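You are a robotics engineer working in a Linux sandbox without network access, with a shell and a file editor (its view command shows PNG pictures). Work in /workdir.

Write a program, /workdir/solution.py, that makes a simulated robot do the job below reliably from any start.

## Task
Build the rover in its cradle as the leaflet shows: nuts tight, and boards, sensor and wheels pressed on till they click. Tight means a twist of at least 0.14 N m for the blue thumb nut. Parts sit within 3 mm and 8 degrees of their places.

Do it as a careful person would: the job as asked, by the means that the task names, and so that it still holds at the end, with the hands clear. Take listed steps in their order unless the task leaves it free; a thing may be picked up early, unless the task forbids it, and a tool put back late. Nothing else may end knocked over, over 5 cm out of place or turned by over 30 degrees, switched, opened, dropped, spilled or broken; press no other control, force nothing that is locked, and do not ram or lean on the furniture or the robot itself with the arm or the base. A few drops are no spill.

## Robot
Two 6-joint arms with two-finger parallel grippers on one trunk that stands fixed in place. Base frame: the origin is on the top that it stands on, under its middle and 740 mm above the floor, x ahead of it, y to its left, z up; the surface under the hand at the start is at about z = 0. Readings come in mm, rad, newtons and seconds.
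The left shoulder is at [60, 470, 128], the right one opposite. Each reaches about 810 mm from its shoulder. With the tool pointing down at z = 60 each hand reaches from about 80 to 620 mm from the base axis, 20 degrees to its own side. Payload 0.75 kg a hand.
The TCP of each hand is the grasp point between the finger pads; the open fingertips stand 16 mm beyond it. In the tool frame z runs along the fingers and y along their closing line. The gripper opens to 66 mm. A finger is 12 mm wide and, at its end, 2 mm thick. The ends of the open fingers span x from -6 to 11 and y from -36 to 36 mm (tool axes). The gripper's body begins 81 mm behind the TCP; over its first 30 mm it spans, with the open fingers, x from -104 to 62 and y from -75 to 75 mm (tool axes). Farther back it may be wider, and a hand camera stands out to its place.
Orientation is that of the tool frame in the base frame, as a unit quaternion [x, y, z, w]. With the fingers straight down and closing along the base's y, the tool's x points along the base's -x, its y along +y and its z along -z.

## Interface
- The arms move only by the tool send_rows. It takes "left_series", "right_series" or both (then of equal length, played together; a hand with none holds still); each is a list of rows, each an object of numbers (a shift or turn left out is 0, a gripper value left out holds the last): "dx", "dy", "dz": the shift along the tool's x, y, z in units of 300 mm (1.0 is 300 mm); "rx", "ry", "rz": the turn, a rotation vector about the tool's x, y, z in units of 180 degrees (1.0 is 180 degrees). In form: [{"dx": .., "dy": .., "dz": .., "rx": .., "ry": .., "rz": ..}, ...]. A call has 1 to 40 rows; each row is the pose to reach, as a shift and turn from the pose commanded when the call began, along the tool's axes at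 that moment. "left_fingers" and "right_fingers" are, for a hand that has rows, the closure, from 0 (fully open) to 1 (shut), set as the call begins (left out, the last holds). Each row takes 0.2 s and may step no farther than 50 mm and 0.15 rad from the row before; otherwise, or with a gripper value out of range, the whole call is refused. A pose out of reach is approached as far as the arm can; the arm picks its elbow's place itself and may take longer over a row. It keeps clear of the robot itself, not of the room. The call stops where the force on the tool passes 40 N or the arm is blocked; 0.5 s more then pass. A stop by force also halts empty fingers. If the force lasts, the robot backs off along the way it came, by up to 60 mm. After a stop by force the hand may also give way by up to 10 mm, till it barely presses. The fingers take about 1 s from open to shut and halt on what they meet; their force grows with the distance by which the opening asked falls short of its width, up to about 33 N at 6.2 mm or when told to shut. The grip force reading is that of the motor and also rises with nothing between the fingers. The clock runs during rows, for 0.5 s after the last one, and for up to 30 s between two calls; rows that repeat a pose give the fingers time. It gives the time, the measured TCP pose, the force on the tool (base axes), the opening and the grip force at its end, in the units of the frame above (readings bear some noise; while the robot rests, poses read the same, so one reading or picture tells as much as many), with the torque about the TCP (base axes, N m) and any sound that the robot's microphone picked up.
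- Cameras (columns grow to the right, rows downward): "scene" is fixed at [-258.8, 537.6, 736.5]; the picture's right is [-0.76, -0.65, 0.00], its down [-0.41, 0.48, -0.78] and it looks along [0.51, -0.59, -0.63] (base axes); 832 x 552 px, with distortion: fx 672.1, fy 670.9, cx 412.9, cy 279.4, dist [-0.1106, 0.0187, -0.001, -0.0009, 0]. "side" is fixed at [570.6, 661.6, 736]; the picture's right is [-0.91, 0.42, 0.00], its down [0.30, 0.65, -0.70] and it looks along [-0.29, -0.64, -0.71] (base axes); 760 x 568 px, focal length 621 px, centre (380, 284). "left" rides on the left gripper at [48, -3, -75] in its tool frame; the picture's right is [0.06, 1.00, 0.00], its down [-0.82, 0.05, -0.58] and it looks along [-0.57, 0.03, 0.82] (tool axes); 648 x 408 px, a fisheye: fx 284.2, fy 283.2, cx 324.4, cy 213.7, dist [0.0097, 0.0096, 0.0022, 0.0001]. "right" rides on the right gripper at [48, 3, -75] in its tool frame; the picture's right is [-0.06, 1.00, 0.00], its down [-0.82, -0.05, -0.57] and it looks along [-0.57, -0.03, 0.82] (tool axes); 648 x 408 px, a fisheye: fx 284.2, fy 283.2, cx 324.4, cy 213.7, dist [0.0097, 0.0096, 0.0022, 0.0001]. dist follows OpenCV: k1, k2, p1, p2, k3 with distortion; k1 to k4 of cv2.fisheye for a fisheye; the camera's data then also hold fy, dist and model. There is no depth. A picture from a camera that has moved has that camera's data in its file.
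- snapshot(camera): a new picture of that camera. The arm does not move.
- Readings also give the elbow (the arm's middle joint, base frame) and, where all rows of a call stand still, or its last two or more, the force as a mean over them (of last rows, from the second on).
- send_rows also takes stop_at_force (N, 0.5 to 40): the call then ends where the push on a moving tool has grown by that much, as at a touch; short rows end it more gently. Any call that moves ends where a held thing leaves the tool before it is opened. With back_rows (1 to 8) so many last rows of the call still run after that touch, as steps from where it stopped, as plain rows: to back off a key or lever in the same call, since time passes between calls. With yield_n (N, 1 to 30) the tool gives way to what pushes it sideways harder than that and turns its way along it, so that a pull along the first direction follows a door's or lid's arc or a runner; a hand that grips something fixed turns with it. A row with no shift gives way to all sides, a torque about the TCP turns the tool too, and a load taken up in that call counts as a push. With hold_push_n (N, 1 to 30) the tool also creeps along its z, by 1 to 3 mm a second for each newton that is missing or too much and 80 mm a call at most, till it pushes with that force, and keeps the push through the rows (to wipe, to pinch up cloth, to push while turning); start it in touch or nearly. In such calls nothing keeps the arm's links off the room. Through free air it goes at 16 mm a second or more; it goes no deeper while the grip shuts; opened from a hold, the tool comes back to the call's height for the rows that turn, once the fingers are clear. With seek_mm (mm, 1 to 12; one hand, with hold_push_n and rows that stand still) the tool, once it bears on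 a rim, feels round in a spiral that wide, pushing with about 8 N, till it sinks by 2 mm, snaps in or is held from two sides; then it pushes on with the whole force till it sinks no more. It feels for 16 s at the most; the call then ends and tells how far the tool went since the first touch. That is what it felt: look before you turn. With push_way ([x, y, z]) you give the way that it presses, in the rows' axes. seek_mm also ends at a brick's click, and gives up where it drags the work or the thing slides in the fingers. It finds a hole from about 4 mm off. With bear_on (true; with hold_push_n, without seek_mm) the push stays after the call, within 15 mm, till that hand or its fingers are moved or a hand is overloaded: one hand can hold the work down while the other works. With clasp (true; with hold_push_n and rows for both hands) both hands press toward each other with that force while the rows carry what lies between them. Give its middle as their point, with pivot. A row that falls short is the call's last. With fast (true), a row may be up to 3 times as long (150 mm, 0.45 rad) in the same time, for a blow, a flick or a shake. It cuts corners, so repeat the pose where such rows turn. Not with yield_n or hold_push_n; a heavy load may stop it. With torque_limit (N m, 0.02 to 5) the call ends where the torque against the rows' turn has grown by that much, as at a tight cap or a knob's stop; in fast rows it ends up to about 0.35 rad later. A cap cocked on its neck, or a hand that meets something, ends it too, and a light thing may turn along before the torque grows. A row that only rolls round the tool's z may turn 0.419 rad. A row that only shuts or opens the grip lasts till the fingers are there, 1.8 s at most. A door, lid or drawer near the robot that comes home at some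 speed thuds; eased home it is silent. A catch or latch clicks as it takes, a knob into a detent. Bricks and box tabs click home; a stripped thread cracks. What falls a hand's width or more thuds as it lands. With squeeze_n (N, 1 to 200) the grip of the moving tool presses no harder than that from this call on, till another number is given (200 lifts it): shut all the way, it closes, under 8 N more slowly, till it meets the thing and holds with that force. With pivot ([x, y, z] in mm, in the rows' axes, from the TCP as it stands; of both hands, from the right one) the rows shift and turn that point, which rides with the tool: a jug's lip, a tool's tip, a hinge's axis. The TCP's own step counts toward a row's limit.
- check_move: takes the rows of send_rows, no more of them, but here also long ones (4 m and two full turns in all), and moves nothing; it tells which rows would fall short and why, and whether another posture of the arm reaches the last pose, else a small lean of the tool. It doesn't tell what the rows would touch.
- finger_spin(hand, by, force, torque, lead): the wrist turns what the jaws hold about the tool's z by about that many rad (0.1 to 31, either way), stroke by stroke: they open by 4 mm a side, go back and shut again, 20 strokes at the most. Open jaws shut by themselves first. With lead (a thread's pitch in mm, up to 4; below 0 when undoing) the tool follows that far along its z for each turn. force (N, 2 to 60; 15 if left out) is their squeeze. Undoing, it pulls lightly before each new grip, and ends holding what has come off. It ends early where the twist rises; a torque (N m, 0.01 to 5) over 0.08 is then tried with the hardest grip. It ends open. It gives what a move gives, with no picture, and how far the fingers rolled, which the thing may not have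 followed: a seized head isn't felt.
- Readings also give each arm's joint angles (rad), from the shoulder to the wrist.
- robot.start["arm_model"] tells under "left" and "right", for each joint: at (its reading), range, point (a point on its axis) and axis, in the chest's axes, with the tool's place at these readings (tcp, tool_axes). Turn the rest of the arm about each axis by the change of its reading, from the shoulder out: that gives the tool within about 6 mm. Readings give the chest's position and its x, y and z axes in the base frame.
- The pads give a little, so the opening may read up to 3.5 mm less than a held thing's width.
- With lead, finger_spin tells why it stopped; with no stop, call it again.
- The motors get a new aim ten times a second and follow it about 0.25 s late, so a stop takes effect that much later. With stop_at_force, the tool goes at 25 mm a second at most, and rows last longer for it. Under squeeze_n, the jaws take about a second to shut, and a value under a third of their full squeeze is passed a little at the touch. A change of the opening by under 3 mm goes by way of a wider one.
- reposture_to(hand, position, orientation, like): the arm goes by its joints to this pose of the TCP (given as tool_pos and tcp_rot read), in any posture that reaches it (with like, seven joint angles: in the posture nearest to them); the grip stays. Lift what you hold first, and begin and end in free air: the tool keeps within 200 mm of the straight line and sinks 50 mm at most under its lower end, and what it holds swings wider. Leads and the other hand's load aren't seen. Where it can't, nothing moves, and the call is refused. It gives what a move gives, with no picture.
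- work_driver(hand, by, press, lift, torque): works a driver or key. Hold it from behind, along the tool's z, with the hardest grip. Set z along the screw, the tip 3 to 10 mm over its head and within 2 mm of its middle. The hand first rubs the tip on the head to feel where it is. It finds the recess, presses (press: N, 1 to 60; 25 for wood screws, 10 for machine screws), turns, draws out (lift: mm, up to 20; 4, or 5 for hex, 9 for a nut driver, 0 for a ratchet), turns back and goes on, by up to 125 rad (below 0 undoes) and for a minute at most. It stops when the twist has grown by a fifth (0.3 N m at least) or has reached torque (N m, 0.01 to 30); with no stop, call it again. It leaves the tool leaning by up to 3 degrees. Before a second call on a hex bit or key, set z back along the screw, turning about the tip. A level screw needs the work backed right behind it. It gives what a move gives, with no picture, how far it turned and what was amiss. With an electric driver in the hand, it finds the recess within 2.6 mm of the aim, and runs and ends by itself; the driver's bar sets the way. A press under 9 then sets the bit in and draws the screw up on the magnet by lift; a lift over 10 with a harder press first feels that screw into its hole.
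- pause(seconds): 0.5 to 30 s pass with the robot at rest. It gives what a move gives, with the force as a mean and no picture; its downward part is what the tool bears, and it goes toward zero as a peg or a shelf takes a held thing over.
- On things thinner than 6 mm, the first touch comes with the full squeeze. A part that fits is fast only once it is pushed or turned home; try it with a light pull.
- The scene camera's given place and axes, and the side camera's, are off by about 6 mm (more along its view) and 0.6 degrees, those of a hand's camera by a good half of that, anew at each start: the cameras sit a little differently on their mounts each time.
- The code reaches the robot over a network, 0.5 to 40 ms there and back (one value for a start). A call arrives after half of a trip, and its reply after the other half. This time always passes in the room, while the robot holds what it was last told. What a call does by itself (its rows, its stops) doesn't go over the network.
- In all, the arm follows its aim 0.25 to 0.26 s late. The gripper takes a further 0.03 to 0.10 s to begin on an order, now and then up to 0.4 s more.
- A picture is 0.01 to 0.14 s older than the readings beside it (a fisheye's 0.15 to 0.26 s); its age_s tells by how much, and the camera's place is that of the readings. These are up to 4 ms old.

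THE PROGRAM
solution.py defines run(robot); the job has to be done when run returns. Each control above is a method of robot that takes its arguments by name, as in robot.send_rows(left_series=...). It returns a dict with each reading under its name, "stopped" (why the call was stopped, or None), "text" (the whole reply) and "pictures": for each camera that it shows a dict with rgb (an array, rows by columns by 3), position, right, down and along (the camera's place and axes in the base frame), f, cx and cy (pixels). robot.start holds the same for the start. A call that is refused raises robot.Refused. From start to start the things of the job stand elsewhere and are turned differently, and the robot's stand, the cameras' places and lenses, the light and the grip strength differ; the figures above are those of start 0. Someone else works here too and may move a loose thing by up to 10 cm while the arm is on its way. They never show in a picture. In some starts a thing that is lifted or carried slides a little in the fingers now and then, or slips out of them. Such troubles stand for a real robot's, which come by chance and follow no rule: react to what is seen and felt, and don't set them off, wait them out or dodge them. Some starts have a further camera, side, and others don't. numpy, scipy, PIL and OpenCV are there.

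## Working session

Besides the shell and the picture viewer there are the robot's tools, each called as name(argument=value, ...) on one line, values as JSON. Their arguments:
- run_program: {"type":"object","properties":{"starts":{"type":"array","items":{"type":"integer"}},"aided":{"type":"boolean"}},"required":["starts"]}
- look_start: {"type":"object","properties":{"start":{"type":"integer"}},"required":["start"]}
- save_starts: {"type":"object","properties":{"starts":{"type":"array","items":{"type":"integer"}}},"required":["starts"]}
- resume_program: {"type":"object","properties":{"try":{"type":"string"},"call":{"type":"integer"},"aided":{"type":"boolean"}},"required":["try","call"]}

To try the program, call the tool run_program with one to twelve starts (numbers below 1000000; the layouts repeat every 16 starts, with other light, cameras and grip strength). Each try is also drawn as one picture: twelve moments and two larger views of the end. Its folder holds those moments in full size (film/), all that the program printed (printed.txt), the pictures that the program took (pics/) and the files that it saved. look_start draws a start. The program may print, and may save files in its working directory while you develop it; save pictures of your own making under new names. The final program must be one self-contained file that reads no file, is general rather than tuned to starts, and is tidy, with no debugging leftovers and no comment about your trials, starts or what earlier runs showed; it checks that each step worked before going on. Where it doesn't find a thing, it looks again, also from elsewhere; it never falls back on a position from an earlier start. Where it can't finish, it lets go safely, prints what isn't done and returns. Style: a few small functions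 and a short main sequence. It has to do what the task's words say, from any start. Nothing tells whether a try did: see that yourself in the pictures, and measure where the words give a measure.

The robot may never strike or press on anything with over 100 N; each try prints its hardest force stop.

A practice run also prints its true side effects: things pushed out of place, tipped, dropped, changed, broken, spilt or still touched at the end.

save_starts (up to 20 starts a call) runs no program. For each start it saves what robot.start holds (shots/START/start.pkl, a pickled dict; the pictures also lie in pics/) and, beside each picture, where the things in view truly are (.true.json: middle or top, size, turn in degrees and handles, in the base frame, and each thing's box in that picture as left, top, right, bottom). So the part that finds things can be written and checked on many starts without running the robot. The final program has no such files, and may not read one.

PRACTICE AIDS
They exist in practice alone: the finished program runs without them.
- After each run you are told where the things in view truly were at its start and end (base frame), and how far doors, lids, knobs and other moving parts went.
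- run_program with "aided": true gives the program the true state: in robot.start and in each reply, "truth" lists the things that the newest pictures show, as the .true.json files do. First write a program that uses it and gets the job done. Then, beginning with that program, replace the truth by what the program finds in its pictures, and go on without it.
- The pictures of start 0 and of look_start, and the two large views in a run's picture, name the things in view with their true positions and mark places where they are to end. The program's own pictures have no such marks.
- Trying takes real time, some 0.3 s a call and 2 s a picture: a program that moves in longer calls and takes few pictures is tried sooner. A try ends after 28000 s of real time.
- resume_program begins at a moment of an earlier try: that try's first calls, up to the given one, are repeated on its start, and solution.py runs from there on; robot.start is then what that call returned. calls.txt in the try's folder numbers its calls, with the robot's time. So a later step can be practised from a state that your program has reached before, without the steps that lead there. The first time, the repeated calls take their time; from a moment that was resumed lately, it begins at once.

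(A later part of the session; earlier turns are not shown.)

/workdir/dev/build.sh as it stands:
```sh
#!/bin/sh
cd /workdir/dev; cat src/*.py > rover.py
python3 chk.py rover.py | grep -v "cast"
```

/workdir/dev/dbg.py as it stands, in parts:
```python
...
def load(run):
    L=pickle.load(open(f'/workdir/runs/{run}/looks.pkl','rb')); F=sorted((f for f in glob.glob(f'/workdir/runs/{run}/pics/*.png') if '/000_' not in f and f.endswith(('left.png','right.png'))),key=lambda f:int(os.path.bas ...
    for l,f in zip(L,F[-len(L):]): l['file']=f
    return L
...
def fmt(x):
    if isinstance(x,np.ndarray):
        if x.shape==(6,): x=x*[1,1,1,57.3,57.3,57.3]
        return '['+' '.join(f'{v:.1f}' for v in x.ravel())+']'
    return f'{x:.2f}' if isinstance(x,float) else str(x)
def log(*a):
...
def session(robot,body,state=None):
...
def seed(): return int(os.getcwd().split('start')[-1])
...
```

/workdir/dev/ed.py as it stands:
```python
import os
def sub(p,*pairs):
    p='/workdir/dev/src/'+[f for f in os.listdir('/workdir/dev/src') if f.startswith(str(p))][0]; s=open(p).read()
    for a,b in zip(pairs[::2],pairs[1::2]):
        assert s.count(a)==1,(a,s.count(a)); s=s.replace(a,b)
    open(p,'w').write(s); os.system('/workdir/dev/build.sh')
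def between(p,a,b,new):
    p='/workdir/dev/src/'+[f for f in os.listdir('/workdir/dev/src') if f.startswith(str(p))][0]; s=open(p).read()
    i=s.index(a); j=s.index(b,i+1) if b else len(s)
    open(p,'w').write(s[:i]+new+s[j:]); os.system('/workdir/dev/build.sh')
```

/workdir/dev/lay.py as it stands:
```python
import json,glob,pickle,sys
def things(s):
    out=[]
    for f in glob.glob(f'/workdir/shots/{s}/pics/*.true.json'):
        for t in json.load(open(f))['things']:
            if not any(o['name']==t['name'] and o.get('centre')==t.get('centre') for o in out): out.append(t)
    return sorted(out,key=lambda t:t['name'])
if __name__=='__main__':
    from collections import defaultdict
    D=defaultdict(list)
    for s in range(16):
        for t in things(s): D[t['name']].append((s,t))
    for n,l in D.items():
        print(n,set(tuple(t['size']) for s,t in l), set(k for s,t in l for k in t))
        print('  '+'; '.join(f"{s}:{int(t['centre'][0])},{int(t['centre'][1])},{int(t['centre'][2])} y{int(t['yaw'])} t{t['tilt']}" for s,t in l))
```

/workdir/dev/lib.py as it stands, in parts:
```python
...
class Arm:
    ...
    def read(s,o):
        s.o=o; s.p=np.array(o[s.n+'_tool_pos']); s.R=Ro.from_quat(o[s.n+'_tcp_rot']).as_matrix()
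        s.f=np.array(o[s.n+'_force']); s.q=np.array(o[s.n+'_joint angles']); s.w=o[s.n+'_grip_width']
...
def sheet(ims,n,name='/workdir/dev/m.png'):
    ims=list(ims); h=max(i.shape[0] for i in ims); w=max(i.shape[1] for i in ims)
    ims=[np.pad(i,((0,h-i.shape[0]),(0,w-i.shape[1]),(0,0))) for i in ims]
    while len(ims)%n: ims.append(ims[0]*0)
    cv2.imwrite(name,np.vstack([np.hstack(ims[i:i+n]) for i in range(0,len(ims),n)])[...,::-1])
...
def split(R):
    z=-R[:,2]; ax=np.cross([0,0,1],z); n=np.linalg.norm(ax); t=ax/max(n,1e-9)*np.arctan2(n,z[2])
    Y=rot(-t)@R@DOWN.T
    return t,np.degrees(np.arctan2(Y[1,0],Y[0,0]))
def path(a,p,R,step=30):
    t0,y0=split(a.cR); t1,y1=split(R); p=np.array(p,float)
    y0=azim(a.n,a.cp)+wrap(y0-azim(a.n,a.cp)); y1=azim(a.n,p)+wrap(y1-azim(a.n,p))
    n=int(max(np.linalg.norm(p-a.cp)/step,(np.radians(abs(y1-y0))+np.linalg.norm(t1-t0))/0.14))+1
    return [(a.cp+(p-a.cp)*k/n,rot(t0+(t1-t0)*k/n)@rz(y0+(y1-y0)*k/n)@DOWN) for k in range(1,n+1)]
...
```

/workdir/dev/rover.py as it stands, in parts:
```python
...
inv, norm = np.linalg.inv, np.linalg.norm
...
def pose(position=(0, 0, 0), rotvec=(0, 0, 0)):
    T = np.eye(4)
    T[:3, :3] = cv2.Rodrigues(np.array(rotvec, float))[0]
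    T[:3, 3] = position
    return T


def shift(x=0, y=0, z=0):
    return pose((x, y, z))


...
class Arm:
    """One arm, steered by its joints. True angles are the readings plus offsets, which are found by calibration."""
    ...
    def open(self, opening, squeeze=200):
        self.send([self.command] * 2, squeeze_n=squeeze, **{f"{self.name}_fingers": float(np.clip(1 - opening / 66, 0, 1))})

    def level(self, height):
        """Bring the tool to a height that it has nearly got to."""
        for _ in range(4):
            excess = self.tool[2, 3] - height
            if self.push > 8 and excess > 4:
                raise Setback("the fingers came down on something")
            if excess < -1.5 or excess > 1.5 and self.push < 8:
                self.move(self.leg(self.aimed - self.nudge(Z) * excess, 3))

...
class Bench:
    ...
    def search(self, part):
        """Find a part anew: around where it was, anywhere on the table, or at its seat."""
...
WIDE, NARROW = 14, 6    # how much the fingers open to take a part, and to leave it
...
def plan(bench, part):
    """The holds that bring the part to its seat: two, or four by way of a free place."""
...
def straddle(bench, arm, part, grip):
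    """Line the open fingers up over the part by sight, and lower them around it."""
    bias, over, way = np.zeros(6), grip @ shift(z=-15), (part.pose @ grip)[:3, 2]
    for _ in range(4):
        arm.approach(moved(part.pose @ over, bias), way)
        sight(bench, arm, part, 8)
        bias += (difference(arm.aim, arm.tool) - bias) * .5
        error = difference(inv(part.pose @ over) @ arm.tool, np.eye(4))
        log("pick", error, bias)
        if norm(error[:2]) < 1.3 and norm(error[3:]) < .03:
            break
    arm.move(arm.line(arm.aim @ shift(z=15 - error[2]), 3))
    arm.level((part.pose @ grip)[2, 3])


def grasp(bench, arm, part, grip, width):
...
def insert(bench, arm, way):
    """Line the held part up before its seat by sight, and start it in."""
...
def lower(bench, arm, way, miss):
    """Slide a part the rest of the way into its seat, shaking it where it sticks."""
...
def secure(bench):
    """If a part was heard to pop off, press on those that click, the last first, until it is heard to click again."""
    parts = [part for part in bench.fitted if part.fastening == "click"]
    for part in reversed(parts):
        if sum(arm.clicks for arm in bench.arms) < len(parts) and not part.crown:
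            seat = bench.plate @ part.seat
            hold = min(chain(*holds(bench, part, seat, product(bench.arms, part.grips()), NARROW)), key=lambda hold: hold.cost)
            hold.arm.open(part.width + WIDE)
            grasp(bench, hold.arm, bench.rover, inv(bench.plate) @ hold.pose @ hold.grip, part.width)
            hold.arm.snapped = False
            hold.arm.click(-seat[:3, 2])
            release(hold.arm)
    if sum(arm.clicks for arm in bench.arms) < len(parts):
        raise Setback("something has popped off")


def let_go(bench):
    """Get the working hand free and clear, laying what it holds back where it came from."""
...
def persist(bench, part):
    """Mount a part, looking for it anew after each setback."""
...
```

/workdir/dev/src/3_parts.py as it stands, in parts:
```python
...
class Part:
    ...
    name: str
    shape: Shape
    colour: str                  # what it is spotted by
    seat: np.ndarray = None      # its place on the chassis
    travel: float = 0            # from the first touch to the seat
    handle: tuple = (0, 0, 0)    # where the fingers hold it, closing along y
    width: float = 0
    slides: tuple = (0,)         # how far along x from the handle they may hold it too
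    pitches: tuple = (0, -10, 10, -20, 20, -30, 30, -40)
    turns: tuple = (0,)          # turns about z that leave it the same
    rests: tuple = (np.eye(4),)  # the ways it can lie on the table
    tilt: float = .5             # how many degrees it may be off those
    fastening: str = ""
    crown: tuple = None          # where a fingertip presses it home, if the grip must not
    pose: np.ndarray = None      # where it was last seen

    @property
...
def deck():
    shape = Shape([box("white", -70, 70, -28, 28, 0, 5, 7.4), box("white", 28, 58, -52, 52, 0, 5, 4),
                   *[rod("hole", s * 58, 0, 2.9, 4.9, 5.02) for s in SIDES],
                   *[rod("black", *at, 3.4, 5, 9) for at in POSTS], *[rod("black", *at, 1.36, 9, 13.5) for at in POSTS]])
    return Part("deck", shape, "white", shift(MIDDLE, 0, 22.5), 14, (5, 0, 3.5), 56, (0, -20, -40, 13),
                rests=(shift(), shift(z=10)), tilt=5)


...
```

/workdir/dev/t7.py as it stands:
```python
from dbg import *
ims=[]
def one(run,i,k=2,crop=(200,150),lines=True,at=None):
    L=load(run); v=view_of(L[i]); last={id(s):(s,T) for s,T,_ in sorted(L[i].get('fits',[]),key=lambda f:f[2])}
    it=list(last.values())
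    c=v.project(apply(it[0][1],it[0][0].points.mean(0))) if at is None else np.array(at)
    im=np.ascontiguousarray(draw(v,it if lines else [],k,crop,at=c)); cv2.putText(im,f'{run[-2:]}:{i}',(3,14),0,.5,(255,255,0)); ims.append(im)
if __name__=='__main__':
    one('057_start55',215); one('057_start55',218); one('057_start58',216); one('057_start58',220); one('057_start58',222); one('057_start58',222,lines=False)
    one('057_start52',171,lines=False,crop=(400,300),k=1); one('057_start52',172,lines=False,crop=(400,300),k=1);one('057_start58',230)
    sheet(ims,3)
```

```bash
cd /workdir; for s in 1 2 5 7 9 15; do echo == $s; grep -E "DROPPED|failed|Error" runs/058_start$s/log.txt | sed 's/DROPPED //; s/\.0\b//g' | grep -vE "\], 0\) est \[.*\] \[-?0(\.1)? -?0(\.1)? 1\]" | cut -c1-150; done
```

```text
== 1
90/34 right motor [153 -184.6 90.9] ([155, -184, 11], 90) est [157 -179.8 10.9] [0 0 1]
163/48 front sleeve [196.2 -80.6 156] ([246, 31, 17], 180) est False False
failed front nut it is not where it was
232/62 rear nut [577.4 -158.7 67.1] ([471, -162, 7], 180) est [469.5 -168.9 3.8] [0 -0 1]
326/80 right wheel [388.4 -199.6 82.9] ([408, -244, 14], 171) est [405.6 -249.1 13] [-0.1 -0.1 -1]
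349/84 left wheel [394.7 170.4 140.1] ([532, 141, 10], 0) est False False
== 2
89/34 right motor [100 -28.9 73.7] ([105, -35, 11], 90) est [103.9 -28 9.3] [0 -0 1]
112/38 left motor [221.9 207.8 73.8] ([228, 213, 11], 90) est [226.1 210.9 10] [0 0 1]
158/47 front sleeve [187 -76.2 86.8] ([214, -135, 7], 95) est [211 -134.3 4] [-1 0 -0]
322/77 right wheel [336.7 -142.9 124.8] ([478, -165, 28], 90) est [476.5 -160.9 26.7] [1 -0 0]
345/81 left wheel [334.4 228.9 90.7] ([340, 273, 14], 171) est [334.2 277.1 12.5] [0.1 -0 -1]
== 5
90/34 right motor [243.9 -273.3 115.5] ([244, -282, 11], 90) est [245.8 -280 11.1] [0 0 1]
114/38 left motor [162.9 67.1 114.7] ([279, 212, 11], 90) est [270.3 205 12.2] [-0 0 1]
210/55 front nut [436.5 -146 78.2] ([482, -210, 7], 0) est [328.6 -167.4 9.9] [1 -0 0]
234/60 rear nut [479.4 -208.2 82.9] ([460, -230, 7], 180) est [455.5 -230.2 4.3] [-0 0 1]
326/79 right wheel [385.6 -244.1 129.9] ([390, 135, 27], 90) est False False
== 7
89/34 right motor [171.5 -219.3 101] ([178, -222, 11], 90) est [185 -217.7 10.6] [0 -0 1]
failed battery it is not where it was
174/50 rear sleeve [454.4 -152.6 97.3] ([452, -229, 6], 90) est [458.9 -237.4 2.2] [1 0 -0]
222/59 rear nut [280.4 -147.1 117.4] ([153, -86, 11], 90) est [153.2 -89.6 6.3] [0 -0 1]
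314/77 right wheel [346 -197.3 113.8] ([340, 185, 27], 90) est False False
337/81 left wheel [347.7 175.3 104] ([340, 185, 28], 90) est [348.3 185 26.9] [-1 0 -0]
== 9
95/35 right motor [261.6 -130.1 120.9] ([278, -177, 11], 90) est [295.6 -181.2 10.4] [0 -0 1]
118/39 left motor [198.2 138.2 71.8] ([175, 95, 11], 90) est [175.8 91.3 10.1] [0 0 1]
169/50 front sleeve [502 -22.7 133.5] ([535, -59, 6], 90) est False False
237/62 rear nut [293 -228 114.2] ([268, -240, 7], 180) est [276.1 -238.4 4.5] [0 0 1]
259/66 sensor [511.5 -205.4 123.2] ([360, -347, 9], 90) est False False
329/80 right wheel [397.2 -192.3 115.6] ([389, -250, 12], 177) est [398.5 -246.1 10.5] [-0 -0 -1]
352/84 left wheel [393 179.9 82.8] ([377, 216, 15], 170) est [380.4 219.8 12.9] [0.1 0.1 -1]
== 15
90/34 right motor [158 -148.7 105.7] ([109, 8, 16], 0) est False False
failed left motor it is not where it was
185/51 rear sleeve [348.4 40.5 82.3] ([334, 47, 6], 90) est [337.3 47.4 3.1] [1 -0 -0.1]
256/66 sensor [415.6 -297.5 102.9] ([332, -345, 14], 0) est False False
324/79 right wheel [343.3 -246.1 155.4] ([340, 135, 27], 90) est False False
347/83 left wheel [343.1 125 142.8] ([-1493, -562, -712], 90) est False False
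```

```bash
cd /workdir; cat > dev/t10.py <<'E'
import glob,re,os,sys
import numpy as np
for d in sorted(glob.glob(f'/workdir/runs/{sys.argv[1]}_start*')):
    part=None; out=[]; mx=None; grip=0
    def flush():
        if mx is not None and (np.abs(mx[:3]).max()>2.5 or np.abs(mx[3:]).max()>5): out.append(f'{part}:{mx[0]:.0f},{mx[2]:.0f},p{mx[4]:.0f}')
    for l in open(d+'/log.txt'):
        m=re.match(r'\d+/\d+ ([a-z ]+) (left|right) \d',l)
        if m: flush(); part=m[1]; mx=None
        m=re.match(r'\d+/\d+ closed .* (\S+)$',l)
        if m: grip=m[1]
        m=re.match(r'\d+/\d+ miss .*\[(.*)\]$',l)
        if m and mx is None: mx=np.array(m[1].split(),float)
        if 'left the tool' in l: out.append(f'{part}:OUT')
        if 'moved in the' in l: out.append(f'{part}:MOVED')
    flush(); print(os.path.basename(d)[-7:],grip,' | '.join(out))
E
python3 dev/t10.py '05[057]'
```

```text
start17 33.10 
start18 33.20 
start19 32.70 
start20 32.70 
start21 32.80 
start22 33.20 
start23 30.90 right wheel:0,3,p2
start24 21.80 
start28 32.90 
start29 31.00 deck:OUT | deck:OUT
start30 26.30 rear nut:OUT
start31 22.90 
start32 30.80 
start34 29.40 deck:OUT
start35 33.20 
start37 33.10 deck:-1,4,p-1 | right wheel:0,3,p1
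start41 32.80 
start42 23.40 
start43 23.80 battery:1,5,p2 | rear nut:0,3,p-0 | controller:0,6,p1
start44 33.10 
start46 30.50 
start48 25.80 deck:OUT | deck:OUT
start49 32.90 right wheel:0,3,p1
start54 33.20 deck:OUT
start34 30.20 
start52 25.10 left motor:-0,4,p-1
start55 21.90 
start56 20.90 deck:OUT | shield:0,3,p2 | right wheel:0,3,p1
start57 25.10 
start58 21.20 deck:OUT | sensor:MOVED | shield:OUT | shield:-2,4,p-1
start59 32.50 
start61 21.80 
start63 33.20 shield:1,6,p3
start64 31.70 shield:1,3,p1
start65 33.00 
start67 26.00 left motor:1,4,p2 | deck:-1,4,p1
```

```bash
cd /workdir/dev; cat > t9.py <<'E'
from t7 import *
import re
for run in ('057_start56','057_start58','055_start48','055_start54'):
    txt=open(f'/workdir/runs/{run}/log.txt').read()
    m=re.search(r'^\d+/(\d+) deck (left|right)',txt,re.M); a=re.search(r'^\d+/(\d+) around',txt[m.start():],re.M)
    print(txt[m.start():m.start()+a.end()+90].split('   truth')[0])
    one(run,int(m[1])+1,k=.8,crop=(400,300),at=(324,170)); one(run,int(a[1])-2,k=.8,crop=(400,300),at=(324,170)); one(run,int(a[1])-1,k=.8,crop=(400,300),at=(324,170),lines=False); one(run,int(a[1]),k=.8,crop=(400,300),at=(324,170),lines=False)
sheet(ims,4)
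E
python3 t9.py | cut -c1-170
```

```text
240/89 deck left 6.33 17.75 0 [350.7 236.6 15.6] [-31.3 0.0 177.3]
245/91 pick [0.2 -1.4 -0.9 -0.0 0.0 0.2] [-0.7 -0.1 -0.3 0.0 0.0 0.1]
247/92 pick [0.1 1.3 -0.1 -0.2 0.0 0.2] [-0.1 -0.2 -0.2 -0.0 0.0 0.2]
249/92 closed [-0.2 -2.4 0.6 -0.4 -0.1 -0.4] 55.20 21.20
250/92 SAVE t=484
253/93 miss [-0.5 -0.7 30.6 -0.1 -0.2 0.0] 0.92 0.85 [1.3 0.1 0.4 -0.1 0.4 0.1]
255/94 miss [-1.5 -1.1 15.4 0.0 0.1 0.1] 0.90 0.83 [1.3 0.1 0.5 -0.1 0.4 0.1]
257/95 miss [-0.4 -1.3 15.4 -0.3 0.1 0.0] 0.92 0.83 [-0.3 0.1 4.9 -0.1 0.3 0.1]
  ! 258 send_rows {'stopped': 'stopped in row 4 (left hand): the held thing left the tool; the commanded pose is now the measured one'}
The deck: the left arm was stopped.

250/94 deck left 6.91 8.55 0 [286.1 341.9 10.5] [0.0 -0.0 0.0]
254/96 pick [0.6 -1.7 -1.9 0.4 0.3 -0.1] [-0.5 0.4 -0.9 0.1 0.2 -0.0]
256/97 pick [-0.3 -0.8 -0.1 0.0 0.2 0.0] [-0.9 0.5 -0.9 0.2 0.1 0.0]
258/97 closed [0.1 -1.1 0.3 -0.3 -0.1 -0.3] 55.20 22.40
259/97 SAVE t=508
  ! 260 send_rows {'stopped': 'stopped in row 14 (left hand): the held thing left the tool; the commanded pose is now the measured one'}
The deck: the left arm was stopped.

311/105 deck left 31.66 32.44 0 [493.2 294.1 2.0] [-15.7 0.0 179.3]
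316/107 pick [0.5 -0.7 0.2 0.4 0.2 0.3] [-0.3 0.2 -0.2 0.1 0.1 0.1]
318/107 closed [1.2 -0.6 0.5 -0.2 -0.4 -0.2] 55.10 25.90
319/107 SAVE t=565
  ! 321 send_rows {'stopped': 'stopped in row 6 (left hand): the held thing left the tool; the commanded pose is now the measured one'}
The deck: the left arm was stopped.

264/102 deck left 6.84 10.07 0 [317.5 378.2 10.2] [0.0 -0.0 180.0]
268/104 pick [-1.0 -0.2 -1.2 -0.3 -0.4 0.3] [-0.3 0.2 -0.6 0.1 0.2 0.1]
270/104 closed [0.5 -0.1 -1.3 -0.1 -0.4 -0.2] 55.00 33.10
271/104 SAVE t=526
  ! 272 send_rows {'stopped': 'stopped in row 27 (left hand): the held thing left the tool; the commanded pose is now the measured one'}
The deck: the left arm was stopped.
```

View /workdir/dev/m.png

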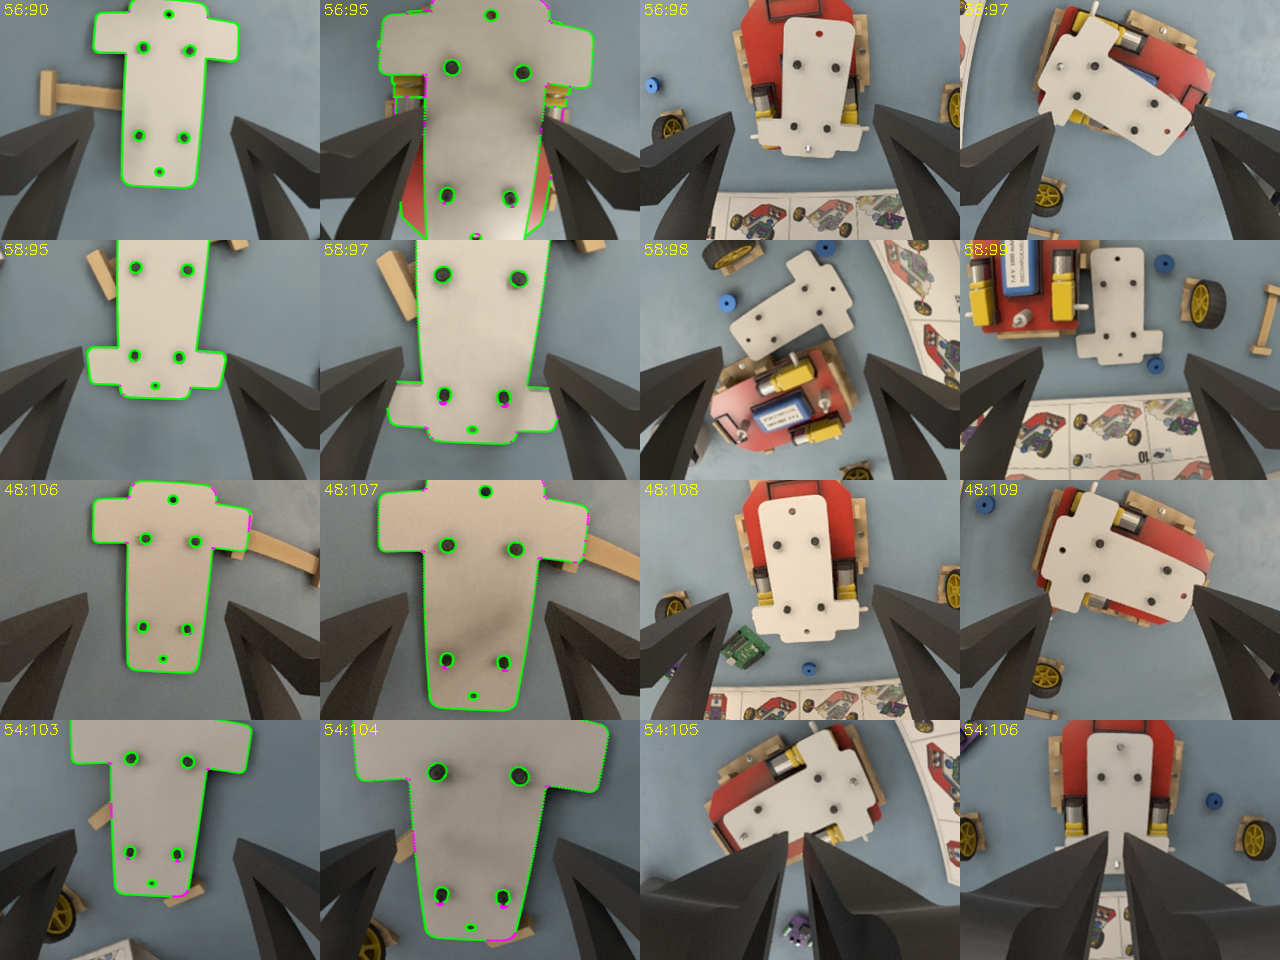

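```bash
cd /workdir/dev; python3 - <<'E'
from ed import *
sub(3,'''    pitches: tuple = (0, -10''','''    spare: float = 0             # how much deeper they go where nothing is in the way
    pitches: tuple = (0, -10''','''56, (0, -20, -40, 13),
''','''56, (0, -20, -40, 13), 4,
''')
sub(4,'''    def level(self, height):
        """Bring the tool to a height that it has nearly got to."""''','''    def level(self, height, spare=0):
        """Bring the tool to a height that it has nearly got to, or leave it so much lower."""''','if excess < -1.5 or excess','if excess < -1.5 - spare or excess')
sub(7,'''shift(z=15 - error[2]), 3))
    arm.level((part.pose @ grip)[2, 3])''','''shift(z=15 + part.spare - error[2]), 3))
    arm.level((part.pose @ grip)[2, 3], part.spare)''')
E
cat > t11.py <<'E'
from dbg import *
rover.log=lambda *a:None
Arm.open=lambda *a,**k:None; Arm.may_reach=lambda s,T: norm(T[:2,3]-s.shoulder[:2])>165
for s,n,name in ((2,158,'front sleeve'),(7,174,'rear sleeve'),(15,185,'rear sleeve'),(9,352,'left wheel'),(9,352,'right wheel'),(2,345,'left wheel'),(1,326,'right wheel'),(5,210,'front nut')):
    b=pickle.load(open(f'/workdir/runs/058_start{s}/state{n}.pkl','rb')); p=[p for p in b.loose if p.name==name][0]; t=time.time()
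    try: r=plan(b,p); print(s,name,fmt(p.pose[:3,3]),fmt(p.pose[:3,2]),[(h.arm.name,round(h.cost),fmt(h.pose[:2,3]),fmt((h.pose@h.grip)[:3,2])) for h in r],round(time.time()-t))
    except Setback as e: print(s,name,fmt(p.pose[:3,3]),fmt(p.pose[:3,2]),e,round(time.time()-t))
E
python3 t11.py
```

```text
2 front sleeve [216.7 -123.8 4.3] [-0.5 -0.9 -0.0] [('right', 39, '[216.7 -123.8]', '[0.4 0.7 -0.6]'), ('right', 20, '[220.0 -340.0]', '[-0.3 0.6 -0.8]'), ('right', 5, '[220.0 -340.0]', '[0.0 0.0 -1.0]'), ('right', 9, '[238.7 42.5]', '[0.0 -0.0 -1.0]')] 22
7 rear sleeve [458.3 -225.5 2.3] [0.1 -1.0 -0.0] [('right', 37, '[458.3 -225.5]', '[-0.0 0.6 -0.8]'), ('right', 25, '[140.0 -60.0]', '[0.4 0.7 -0.6]'), ('right', 6, '[140.0 -60.0]', '[0.0 0.2 -1.0]'), ('right', 9, '[364.2 -10.4]', '[0.1 0.2 -1.0]')] 27
15 rear sleeve [326.0 44.0 4.8] [0.9 0.3 -0.1] no arm can bring it to its place 3
9 left wheel [381.0 221.2 22.4] [-0.1 -0.1 -1.0] [('left', 26, '[381.0 221.2]', '[-0.4 0.4 -0.8]'), ('left', 25, '[300.0 260.0]', '[0.0 0.8 -0.6]'), ('left', 6, '[300.0 260.0]', '[0.0 0.0 -1.0]'), ('left', 10, '[404.5 52.8]', '[0.0 0.0 -1.0]')] 2
9 right wheel [398.5 -246.5 20.1] [-0.0 0.0 -1.0] [('right', 24, '[398.5 -246.5]', '[-0.3 -0.6 -0.8]'), ('right', 25, '[140.0 -220.0]', '[-0.0 -0.8 -0.6]'), ('right', 7, '[140.0 -220.0]', '[-0.0 -0.0 -1.0]'), ('right', 10, '[406.1 -65.1]', '[-0.0 -0.0 -1.0]')] 2
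2 left wheel [334.1 278.3 22.0] [0.0 -0.1 -1.0] [('left', 23, '[334.1 278.3]', '[-0.2 0.5 -0.8]'), ('left', 28, '[100.0 220.0]', '[-0.2 0.8 -0.6]'), ('left', 8, '[100.0 220.0]', '[0.0 0.0 -1.0]'), ('left', 9, '[345.1 102.4]', '[-0.3 -0.0 -1.0]')] 2
1 right wheel [405.2 -250.5 22.5] [0.0 0.1 -1.0] [('right', 22, '[405.2 -250.5]', '[0.4 -0.4 -0.8]'), ('right', 25, '[420.0 -340.0]', '[-0.0 -0.8 -0.6]'), ('right', 6, '[420.0 -340.0]', '[-0.0 -0.0 -1.0]'), ('right', 10, '[399.7 -74.0]', '[-0.3 0.0 -1.0]')] 1
5 front nut [322.6 -164.8 9.8] [0.9 -0.4 0.0] no arm can bring it to its place 3
```

```bash
cd /workdir; cat > solution.py <<'E'
import sys; sys.path.insert(0,'/workdir/dev')
from dbg import *
JOBS={2:(345,['front sleeve','left motor','left wheel']),7:(174,['rear sleeve']),9:(352,['front sleeve','right motor','left motor','sensor','right wheel','left wheel'])}
def run(robot):
    n,names=JOBS[seed()]
    def body(b):
        for p in list(b.loose):
            if p.name in names:
                try: persist(b,p); log('SAVE','done')
                except Setback as e: print('Gave up',e); let_go(b)
    session(robot,body,(f'058_start{seed()}',n))
E
```

```text
(no output)
```

resume_program(try="058_start2", call=345, aided=true)

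```text
start 2: the program ran to its end; ended at 979 s after 134 calls; force stops 0; side effects: none; picture: runs/059_start2/film.png
truly, at the start (base frame, mm): gear motor middle [227.0, 213.0, 11.0], turned 166.0 degrees; spacer sleeve middle [190.0, -80.0, 11.0], turned 69.0 degrees; gear motor middle [97.0, -38.0, 11.0], turned 24.0 degrees; spacer sleeve middle [57.0, 114.0, 11.0], turned 89.0 degrees; battery pack middle [232.0, 344.0, 9.0], turned 87.0 degrees; rover deck middle [427.0, 375.0, 15.0], turned -12.0 degrees; rover wheel middle [340.0, 235.0, 27.0], turned 0.0 degrees; blue thumb nut middle [124.0, -257.0, 7.0], turned 73.0 degrees; rover wheel middle [340.0, -155.0, 27.0], turned 0.0 degrees; blue thumb nut middle [416.0, -154.0, 7.0], turned 26.0 degrees; rover controller board middle [180.0, -169.0, 5.0], turned 160.0 degrees; motor shield middle [373.0, -301.0, 10.0], turned 95.0 degrees; distance sensor middle [400.0, -63.0, 14.0], turned -59.0 degrees; rover chassis middle [288.0, 40.0, 45.0], turned -90.0 degrees; rover leaflet middle [606.0, 46.0, 133.0], turned -89.0 degrees
truly, at the end (base frame, mm): gear motor middle [326.0, 92.0, 45.0], turned 91.0 degrees; spacer sleeve middle [242.0, 40.0, 45.0], turned -21.0 degrees; gear motor middle [105.0, -35.0, 11.0], turned 25.0 degrees; spacer sleeve middle [57.0, 115.0, 11.0], turned 106.0 degrees; battery pack middle [230.0, 344.0, 9.0], turned 87.0 degrees; rover deck middle [427.0, 375.0, 15.0], turned -12.0 degrees; rover wheel middle [348.0, 110.0, 42.0], turned -176.0 degrees; blue thumb nut middle [121.0, -266.0, 7.0], turned 70.0 degrees; rover wheel middle [478.0, -165.0, 28.0], turned -5.0 degrees; blue thumb nut middle [417.0, -154.0, 7.0], turned 25.0 degrees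; rover controller board middle [179.0, -171.0, 5.0], turned 160.0 degrees; motor shield middle [378.0, -302.0, 10.0], turned 94.0 degrees; distance sensor middle [400.0, -62.0, 14.0], turned -59.0 degrees; rover chassis middle [288.0, 40.0, 45.0], turned -89.0 degrees; rover leaflet middle [606.0, 46.0, 133.0], turned -89.0 degrees
```

resume_program(try="058_start9", call=352, aided=true)

```text
start 9: the program ran to its end; ended at 2685 s after 1045 calls; force stops 1, the hardest at 40 N; side effects: none; picture: runs/060_start9/film.png
truly, at the start (base frame, mm): gear motor middle [199.0, 142.0, 11.0], turned 146.0 degrees; spacer sleeve middle [501.0, -16.0, 11.0], turned 154.0 degrees; gear motor middle [258.0, -139.0, 11.0], turned 34.0 degrees; spacer sleeve middle [296.0, 317.0, 11.0], turned 36.0 degrees; battery pack middle [97.0, -24.0, 9.0], turned -7.0 degrees; rover deck middle [469.0, 296.0, 16.0], turned -19.0 degrees; rover wheel middle [390.0, 185.0, 27.0], turned 0.0 degrees; blue thumb nut middle [285.0, -222.0, 7.0], turned 109.0 degrees; rover wheel middle [390.0, -205.0, 27.0], turned 0.0 degrees; blue thumb nut middle [345.0, 126.0, 7.0], turned -65.0 degrees; rover controller board middle [304.0, -418.0, 5.0], turned 142.0 degrees; motor shield middle [351.0, -289.0, 10.0], turned -22.0 degrees; distance sensor middle [503.0, -210.0, 14.0], turned 129.0 degrees; rover chassis middle [339.0, -10.0, 45.0], turned -90.0 degrees; rover leaflet middle [641.0, -13.0, 133.0], turned -90.0 degrees
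truly, at the end (base frame, mm): gear motor middle [376.0, 42.0, 45.0], turned 91.0 degrees; spacer sleeve middle [535.0, -59.0, 6.0], turned 14.0 degrees; gear motor middle [286.0, -163.0, 11.0], turned -149.0 degrees; spacer sleeve middle [290.0, 322.0, 11.0], turned 69.0 degrees; battery pack middle [96.0, -33.0, 9.0], turned -7.0 degrees; rover deck middle [469.0, 296.0, 16.0], turned -19.0 degrees; rover wheel middle [398.0, 60.0, 42.0], turned 2.0 degrees; blue thumb nut middle [268.0, -240.0, 7.0], turned 20.0 degrees; rover wheel middle [184.0, -194.0, 28.0], turned 1.0 degrees; blue thumb nut middle [345.0, 126.0, 7.0], turned -67.0 degrees; rover controller board middle [304.0, -419.0, 5.0], turned 142.0 degrees; motor shield middle [350.0, -295.0, 10.0], turned -26.0 degrees; distance sensor middle [266.0, -11.0, 48.0], turned -89.0 degrees; rover chassis middle [338.0, -10.0, 45.0], turned -89.0 degrees; rover leaflet middle [641.0, -13.0, 133.0], turned -90.0 degrees
```

```bash
cd /workdir; grep -vE "miss|pick |pressed|dipped|shaken|truth|SETBACK" runs/059_start2/log.txt | cut -c1-130; echo; grep -vE "miss|pick |pressed|dipped|shaken|truth|SETBACK|closed|SAVE t|False" runs/060_start9/log.txt | cut -c1-130 | uniq -c | head -60
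```

```text
348/-1 left motor left 5.50 9.63 0 [222.1 208.9 -1.2] [0.0 -0.0 0.0]
354/1 closed [1.0 -0.1 0.5 0.8 0.0 -0.3] 17.30 32.80
355/1 SAVE t=714
374/9 placed [-0.5 -0.4 0.9 -0.6 1.0 -0.0] 0.83 0.86
374/9 SAVE done t=745
377/9 front sleeve right 35.52 20.35 2 [216.7 -123.8 4.3] [0.0 40.0 0.0]
The front sleeve: it is not where it was.
392/14 around 0.99 [221.2 -120.0 5.2] [218.7 -119.3 4.0] [218.7 -119.3 4.0 42.3 -77.4 50.1]
398/14 front sleeve right 53.59 15.11 0 [218.7 -119.3 4.0] [0.0 30.0 0.0]
412/19 closed [-3.7 5.3 1.5 0.0 0.2 0.2] 11.70 33.10
413/19 SAVE t=861
434/28 placed [0.0 0.4 0.6 -0.2 -0.3 -0.2] 0.96 0.91
434/28 SAVE done t=894
440/28 left wheel left 26.46 28.08 2 [334.1 278.3 22.0] [-0.0 -140.0 -0.0]
449/31 closed [-1.0 -0.0 -1.1 0.4 -0.1 -0.1] 54.10 32.40
458/31 left wheel left 7.57 9.13 0 [99.9 219.1 27.4] [-0.0 -90.0 -0.0]
464/33 closed [0.4 -1.3 1.3 -0.7 0.2 -0.3] 54.20 33.00
465/33 SAVE t=955
  ! 477 send_rows {'heard': 'snap'}
479/38 SAVE done t=979
real 217 cpu 59

      1 355/-1 right motor right 5.53 10.44 0 [291.0 -181.2 -0.7] [0.0 -0.0 0.0]
      1 The right motor: it does not go all the way in.
      1 408/16 around 0.80 [291.9 -177.5 -0.7] [291.3 -177.9 -0.4] [291.3 -177.9 -0.4 -0.0 -0.8 37.0]
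      1 411/16 right motor right 5.54 12.58 0 [291.3 -177.9 -0.4] [0.0 -0.0 0.0]
      1 The right motor: it does not go all the way in.
      1 474/38 around 0.55 [291.6 -176.5 -0.5] [293.6 -179.7 -0.3] [291.0 -177.2 -0.7 -0.0 -0.2 37.0]
      1 477/38 right motor right 5.54 11.29 0 [291.0 -177.2 -0.7] [0.0 -0.0 0.0]
      1 The right motor: it does not go all the way in.
      1 528/55 around 0.79 [292.8 -175.3 -1.0] [292.0 -175.4 -0.9] [292.3 -175.8 -0.7 -0.0 -0.2 36.6]
      1 531/55 right motor right 5.55 12.19 0 [292.3 -175.8 -0.7] [0.0 -0.0 0.0]
      1 The right motor: it does not go all the way in.
      1 584/73 around 0.54 [293.9 -171.7 -0.6] [296.4 -174.9 -0.2] [293.5 -172.3 -0.7 -0.1 -0.2 36.4]
      1 587/73 right motor right 5.55 11.28 0 [293.5 -172.3 -0.7] [0.0 -0.0 0.0]
      1 The right motor: it does not go all the way in.
      1 634/88 around 0.81 [296.1 -170.3 -1.1] [295.3 -170.4 -0.8] [295.3 -170.4 -0.8 -0.1 -1.7 35.6]
      1 637/88 right motor right 5.57 11.36 0 [295.3 -170.4 -0.8] [0.0 -0.0 0.0]
      1 The right motor: it does not go all the way in.
      1 706/113 around 0.57 [297.5 -168.1 -0.6] [299.8 -170.0 -0.6] [297.3 -167.9 -0.8 -0.1 -0.2 35.7]
      1 709/113 right motor right 5.57 11.21 0 [297.3 -167.9 -0.8] [0.0 -0.0 0.0]
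      1 The right motor: it does not go all the way in.
      1 Gave up the right motor could not be mounted
      1 757/126 left motor left 5.62 11.66 0 [172.7 94.6 -1.1] [0.0 -0.0 0.0]
      1 796/142 placed [-0.3 -0.1 0.7 -0.2 0.6 0.1] 0.90 0.87
      1 796/142 SAVE done t=1540
      1 857/170 around 0.79 [543.1 -64.9 6.3] [544.7 -63.6 3.5] [544.7 -63.6 3.5 -58.2 -73.3 -57.2]
      1 The front sleeve: no arm can bring it to its place.
      1 867/172 around 0.80 [544.7 -63.6 3.5] [545.0 -63.6 2.9] [545.0 -63.6 2.9 -59.6 -70.8 -53.9]
      1 The front sleeve: no arm can bring it to its place.
      1 877/174 around 0.81 [545.0 -63.6 2.9] [544.6 -63.9 3.1] [544.6 -63.9 3.1 -60.5 -68.4 -52.2]
      1 The front sleeve: no arm can bring it to its place.
      1 887/176 around 0.75 [544.6 -63.9 3.1] [545.0 -63.3 2.2] [545.0 -63.3 2.2 -60.1 -68.2 -52.0]
      1 The front sleeve: no arm can bring it to its place.
      1 897/178 around 0.81 [545.0 -63.3 2.2] [544.9 -63.4 2.5] [544.9 -63.4 2.5 -60.9 -66.8 -50.7]
      1 The front sleeve: no arm can bring it to its place.
      1 907/180 around 0.75 [544.9 -63.4 2.5] [545.0 -63.1 2.6] [545.0 -63.1 2.6 -61.6 -66.4 -49.8]
      1 The front sleeve: no arm can bring it to its place.
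      1 917/182 around 0.83 [545.0 -63.1 2.6] [544.5 -63.4 2.6] [544.5 -63.4 2.6 -62.5 -67.3 -50.3]
      1 The front sleeve: no arm can bring it to its place.
      1 Gave up the front sleeve could not be mounted
      1 953/196 around 0.97 [374.1 -331.7 9.0] [374.7 -332.1 5.2] [374.7 -332.1 5.2 47.6 -74.3 54.6]
      1 958/196 sensor right 20.75 18.35 2 [374.7 -332.1 5.2] [0.0 40.0 0.0]
      1 The sensor: it is not where it was.
      1 968/199 around 0.98 [374.7 -332.1 5.2] [374.7 -332.4 5.3] [374.7 -332.4 5.3 47.5 -74.8 54.9]
      1 973/199 sensor right 31.31 23.29 2 [374.7 -332.4 5.3] [76.1 -0.0 163.1]
      1 988/201 sensor right 5.42 6.44 0 [98.7 -136.0 0.5] [0.0 -0.0 180.0]
      1   ! 1008 send_rows {'heard': 'snap'}
      1 1012/210 SAVE done t=1980
      1 1017/210 right wheel right 23.80 27.47 2 [398.5 -246.5 20.1] [-0.0 -140.0 -0.0]
      1 1032/212 right wheel right 6.22 9.82 0 [180.1 -178.7 27.4] [-0.0 -90.0 -0.0]
      1   ! 1057 send_rows {'stopped': 'stopped in row 3 (right hand): the force on the tool passed its limit at 40 N (the readings are fr
      1 The right wheel: the right arm was stopped.
      1 1069/219 around 0.95 [181.9 -176.4 28.2] [181.7 -181.8 26.0] [182.5 -181.8 26.6 70.8 -69.0 70.0]
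      1 1072/219 right wheel right 6.12 9.82 0 [182.5 -181.8 26.6] [-0.0 -90.0 -0.0]
      1   ! 1101 send_rows {'stopped': 'stopped in row 4 (right hand): the arm was blocked; the commanded pose is now the measured one'}
      1 The right wheel: the right arm was stopped.
      1 1113/228 around 0.93 [183.1 -179.8 27.9] [182.7 -181.4 26.0] [182.7 -181.5 26.4 69.7 -68.3 70.4]
      1 1116/228 right wheel right 6.16 9.82 0 [182.7 -181.5 26.4] [-0.0 -90.0 -0.0]
      1   ! 1145 send_rows {'stopped': 'stopped in row 4 (right hand): the arm was blocked; the commanded pose is now the measured one'}
      1 The right wheel: the right arm was stopped.
      1 1157/237 around 0.93 [183.5 -179.6 27.9] [183.2 -181.3 25.8] [183.3 -181.3 26.3 69.9 -68.2 70.7]
```

```bash
cd /workdir/dev; sed -n '/^377/,/^412/p' ../runs/059_start2/log.txt | grep -v truth; sed -n '/^958/,/^988/p' ../runs/060_start9/log.txt | grep -v truth; cat > t9.py <<'E'
from t7 import *
for i in (10,11,12,15,17,19): one('059_start2',i,k=2,crop=(150,130))
for i in (197,200): one('060_start9',i,k=2,crop=(150,130))
sheet(ims,4)
E
python3 t9.py
```

```text
377/9 front sleeve right 35.52 20.35 2 [216.7 -123.8 4.3] [0.0 40.0 0.0]
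382/11 pick [3.5 -2.3 -1.6 -0.1 0.2 0.0] [-0.5 1.3 1.0 0.1 -0.1 0.2]
The front sleeve: it is not where it was.
384/12 SETBACK
392/14 around 0.99 [221.2 -120.0 5.2] [218.7 -119.3 4.0] [218.7 -119.3 4.0 42.3 -77.4 50.1]
398/14 front sleeve right 53.59 15.11 0 [218.7 -119.3 4.0] [0.0 30.0 0.0]
402/16 pick [2.7 0.7 -1.1 -0.6 1.3 -0.3] [0.2 1.3 0.7 0.1 -0.1 0.1]
404/17 pick [0.8 -1.1 -1.3 0.5 0.5 0.1] [0.2 2.2 0.7 0.2 -0.1 0.2]
406/18 pick [3.1 -0.2 -1.2 -0.6 0.1 -0.5] [0.3 2.5 1.8 0.3 -0.1 0.1]
408/19 pick [-0.8 -0.3 1.0 0.4 0.4 0.2] [0.2 2.8 2.0 0.3 -0.1 0.1]
412/19 closed [-3.7 5.3 1.5 0.0 0.2 0.2] 11.70 33.10
958/196 sensor right 20.75 18.35 2 [374.7 -332.1 5.2] [0.0 40.0 0.0]
The sensor: it is not where it was.
960/197 SETBACK
968/199 around 0.98 [374.7 -332.1 5.2] [374.7 -332.4 5.3] [374.7 -332.4 5.3 47.5 -74.8 54.9]
973/199 sensor right 31.31 23.29 2 [374.7 -332.4 5.3] [76.1 -0.0 163.1]
977/201 pick [-0.4 0.7 0.4 -0.7 -1.5 0.2] [-0.0 0.6 0.5 0.1 -0.0 0.1]
979/201 closed [1.1 -1.4 0.8 -1.5 0.0 -0.7] 44.30 32.70
988/201 sensor right 5.42 6.44 0 [98.7 -136.0 0.5] [0.0 -0.0 180.0]
```

View /workdir/dev/m.png

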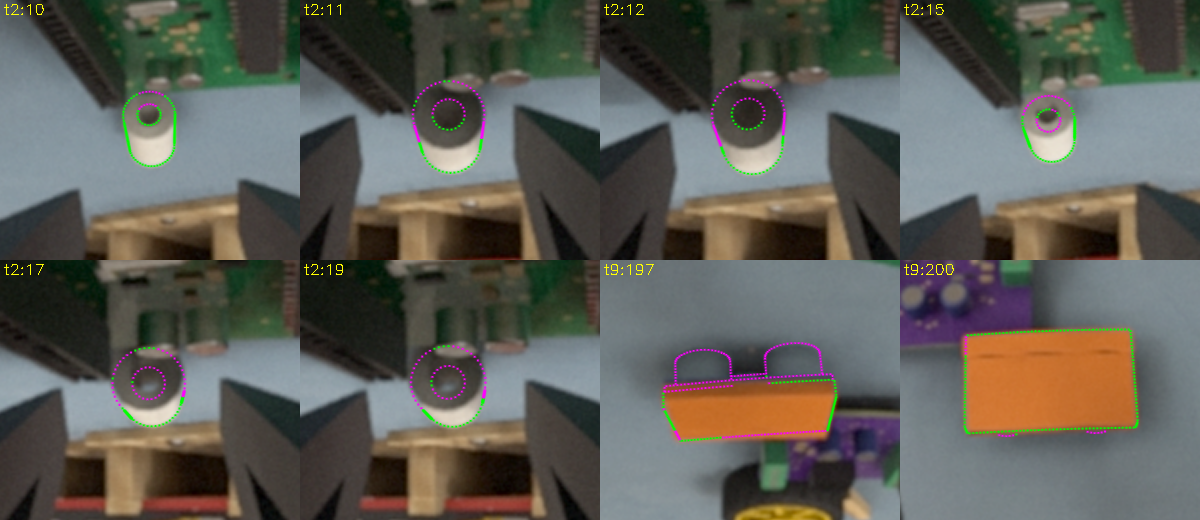

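```bash
cd /workdir; for s in 63 67; do grep -B9 -A7 "'pop'" runs/057_start$s/log.txt | cut -c1-140; echo; done; for s in 55 58 61 64; do grep -B3 placed runs/057_start$s/log.txt | grep twist | cut -c1-150; done
```

```text
928/194 SAVE t=1524
930/195 miss [2.2 0.1 23.9 0.1 -0.5 0.2] 0.69 0.74 [-0.1 -0.1 0.0 -0.3 0.1 -0.2]
932/196 miss [2.2 -0.8 10.9 -0.1 -0.2 -0.6] 0.59 0.71 [-0.1 -0.1 0.0 -0.3 0.1 -0.3]
934/197 miss [1.1 -0.6 7.1 -0.2 -0.0 0.1] 0.55 0.71 [-0.1 -0.1 0.0 -0.4 0.1 -0.3]
936/198 miss [-0.7 -1.4 7.5 -0.3 0.2 -0.2] 0.56 0.70 [-0.1 -0.1 0.1 -0.4 0.1 -0.3]
938/199 miss [-0.1 0.1 7.7 -0.0 0.1 -0.2] 0.53 0.71 [-0.1 -0.1 0.0 -0.5 0.1 -0.3]
939/199 dipped
940/200 miss [0.6 0.1 3.9 -0.3 0.1 -0.2] 0.51 0.74 [-0.1 -0.1 0.1 -0.6 0.0 -0.3]
  ! 941 send_rows {'heard': 'snap'}
  ! 942 send_rows {'heard': 'pop'}
942/200 shaken
943/201 miss [-0.7 -0.2 -0.5 -0.9 0.5 -0.3] 0.57 0.67 [-0.1 -0.1 0.1 -0.6 -0.0 -0.3]
950/203 pick [-1.3 -0.2 -0.4 -0.1 -0.4 0.5] [-0.7 -0.0 -0.3 -0.1 0.2 0.2]
952/204 pick [-1.2 -0.4 0.1 0.1 -0.0 0.1] [-1.2 0.2 -0.1 -0.0 0.2 0.3]
  ! 954 send_rows {'heard': 'snap'}
954/204 closed [1.1 -0.1 0.9 0.0 -0.1 -0.1] 52.80 33.10
968/204 SAVE done t=1598

869/174 controller right 8.70 8.23 0 [183.5 -145.6 -1.1] [0.0 -0.0 0.0]
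874/176 pick [0.7 -0.2 -0.1 0.1 0.4 0.5] [0.1 -0.3 -0.3 -0.2 -0.0 0.2]
876/176 closed [-1.5 0.7 0.7 0.2 0.2 -0.5] 52.80 26.10
877/176 SAVE t=1470
879/177 miss [-0.1 0.3 23.2 0.4 0.3 -0.2] 0.82 0.89 [0.4 -0.0 -0.1 -0.3 0.5 0.0]
881/178 miss [-0.0 -0.1 7.9 -0.1 0.2 -0.2] 0.73 0.91 [0.4 -0.0 -0.2 -0.2 0.7 0.0]
882/178 dipped
883/179 miss [-0.7 -1.1 3.6 -0.4 0.3 -0.2] 0.66 0.93 [0.4 -0.1 -0.2 -0.3 0.5 -0.1]
  ! 884 send_rows {'heard': 'snap'}
  ! 885 send_rows {'heard': 'pop'}
885/179 shaken
886/180 miss [0.2 -0.2 -0.2 -0.2 0.2 -1.1] 0.71 0.85 [0.4 -0.0 -0.2 -0.3 0.5 -0.1]
893/182 pick [1.8 -0.6 1.1 0.3 -0.0 0.2] [0.6 -0.1 0.7 -0.0 0.0 0.1]
895/183 pick [-0.4 0.9 -0.2 -0.3 -0.1 0.4] [0.6 -0.2 0.6 -0.1 0.1 0.3]
  ! 897 send_rows {'heard': 'snap'}
897/183 closed [-0.9 -0.3 0.3 0.3 -0.1 -0.5] 52.80 25.80
911/183 SAVE done t=1526

529/133 twist 0.29 [17, 13, 22, 32] 21.10 20.50
538/134 twist 0.29 [15, 9, 22, 30] 21.10 20.50
872/184 twist 0.28 [20, 17, 14, 13, 19, 33] 20.90 20.50
675/165 twist 0.27 [12, 10, 17, 27] 20.90 20.50
692/166 twist 0.27 [20, 14, 15, 19, 26, 26, 21, 17, 11, 12, 22, 29] 20.90 20.70
1000/213 twist 0.25 [9, 9, 16, 10, 20, 23, 25] 20.70 20.70
1006/214 twist 0.25 [30] 20.70 20.70
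546/131 twist 0.29 [18, 26, 26, 20, 16, 19, 22, 31] 21.00 20.50
554/132 twist 0.29 [23, 32] 20.60 20.50
841/168 twist 0.29 [20, 14, 20, 26, 25, 35] 21.00 20.50
856/169 twist 0.29 [27, 10, 13, 16, 20, 28, 35] 20.80 20.50
518/126 twist 0.27 [26, 29] 20.40 20.40
525/127 twist 0.27 [25, 31] 20.40 20.40
775/152 twist 0.25 [22, 24, 31] 20.70 20.70
782/153 twist 0.25 [20, 28] 20.40 20.40
```

```bash
cd /workdir/dev; python3 - <<'E'
from ed import *
sub(7,'''            hold.arm.open(part.width + WIDE)
            grasp(bench, hold.arm, bench.rover, inv(bench.plate) @ hold.pose @ hold.grip, part.width)
            hold.arm.snapped = False
''','''            hold.arm.open(part.width + WIDE)
            hold.arm.snapped = False
            grasp(bench, hold.arm, bench.rover, inv(bench.plate) @ hold.pose @ hold.grip, part.width)
''')
from dbg import *
import re
for s in (55,58,61,56):
    run=f'057_start{s}'; L=load(run); txt=open(f'/workdir/runs/{run}/log.txt').read()
    if s==55: print([t for t in L[134]['truth'] if 'nut' in t['name']][0])
    for m in re.finditer(r'^\d+/(\d+) twist (\S+) (\[.*\]) .*',txt,re.M):
        i=int(m[1]); c=L[i]['tool'][:2,3]
        g=lambda l:min((t for t in l['truth'] if 'nut' in t['name']),key=lambda t:norm(t['centre'][:2]-c))['yaw']
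        if len(m[3].split())<18: print(s,i,m[2],m[3],round((g(L[i])-g(L[i+1])+20)%360-20))
E
```

```text
{'name': 'blue thumb nut', 'centre': [165.0, 64.0, 7.0], 'size': [22.0, 22.0, 13.0], 'yaw': -28.0, 'tilt': 0, 'foot_top_z': [0.0, 13.0]}
55 129 0.19 [15, 17, 17, 33] 55
55 133 0.29 [17, 13, 22, 32] 2
55 134 0.29 [15, 9, 22, 30] 1
55 158 0.18 [13, 20] 35
55 171 0.18 [13, 8, 15, 11, 15, 9, 14, 13, 9, 9, 16, 10, 17, 20] 229
55 180 0.28 [15, 21, 21, 26, 30] 16
55 184 0.28 [20, 17, 14, 13, 19, 33] 3
58 135 0.17 [5, 7, 10, 10, 16, 11, 13, 17] 137
58 140 0.17 [9, 9, 11, 10, 12, 8, 12, 19] 126
58 147 0.17 [16, 24] 1
58 159 0.17 [23] 0
58 165 0.27 [12, 10, 17, 27] 0
58 166 0.27 [20, 14, 15, 19, 26, 26, 21, 17, 11, 12, 22, 29] 0
58 192 0.15 [9, 12, 9, 9, 9, 12, 12, 7, 9, 8, 10, 12, 10, 11, 9, 11, 15] 286
58 207 0.15 [9, 12, 8, 11, 8, 12, 8, 5, 9, 7, 7, 11, 10, 6, 15] 249
58 213 0.25 [9, 9, 16, 10, 20, 23, 25] 31
58 214 0.25 [30] 4
61 131 0.29 [18, 26, 26, 20, 16, 19, 22, 31] 16
61 132 0.29 [23, 32] 3
61 165 0.19 [22] 17
61 168 0.29 [20, 14, 20, 26, 25, 35] 9
61 169 0.29 [27, 10, 13, 16, 20, 28, 35] 3
56 121 0.16 [9, 14, 10, 11, 12, 4, 3, 11, 12, 7, 17] 189
56 127 0.16 [10, 12, 16, 11, 11, 13, 8, 14, 12, 13, 19] 189
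56 135 0.16 [11, 8, 12, 10, 18] 86
56 136 0.26 [22, 21, 34] 12
56 137 0.26 [10, 17, 31] 1
56 168 0.27 [20, 16, 22, 29] 18
56 172 0.27 [17, 14, 24, 27] 3
```

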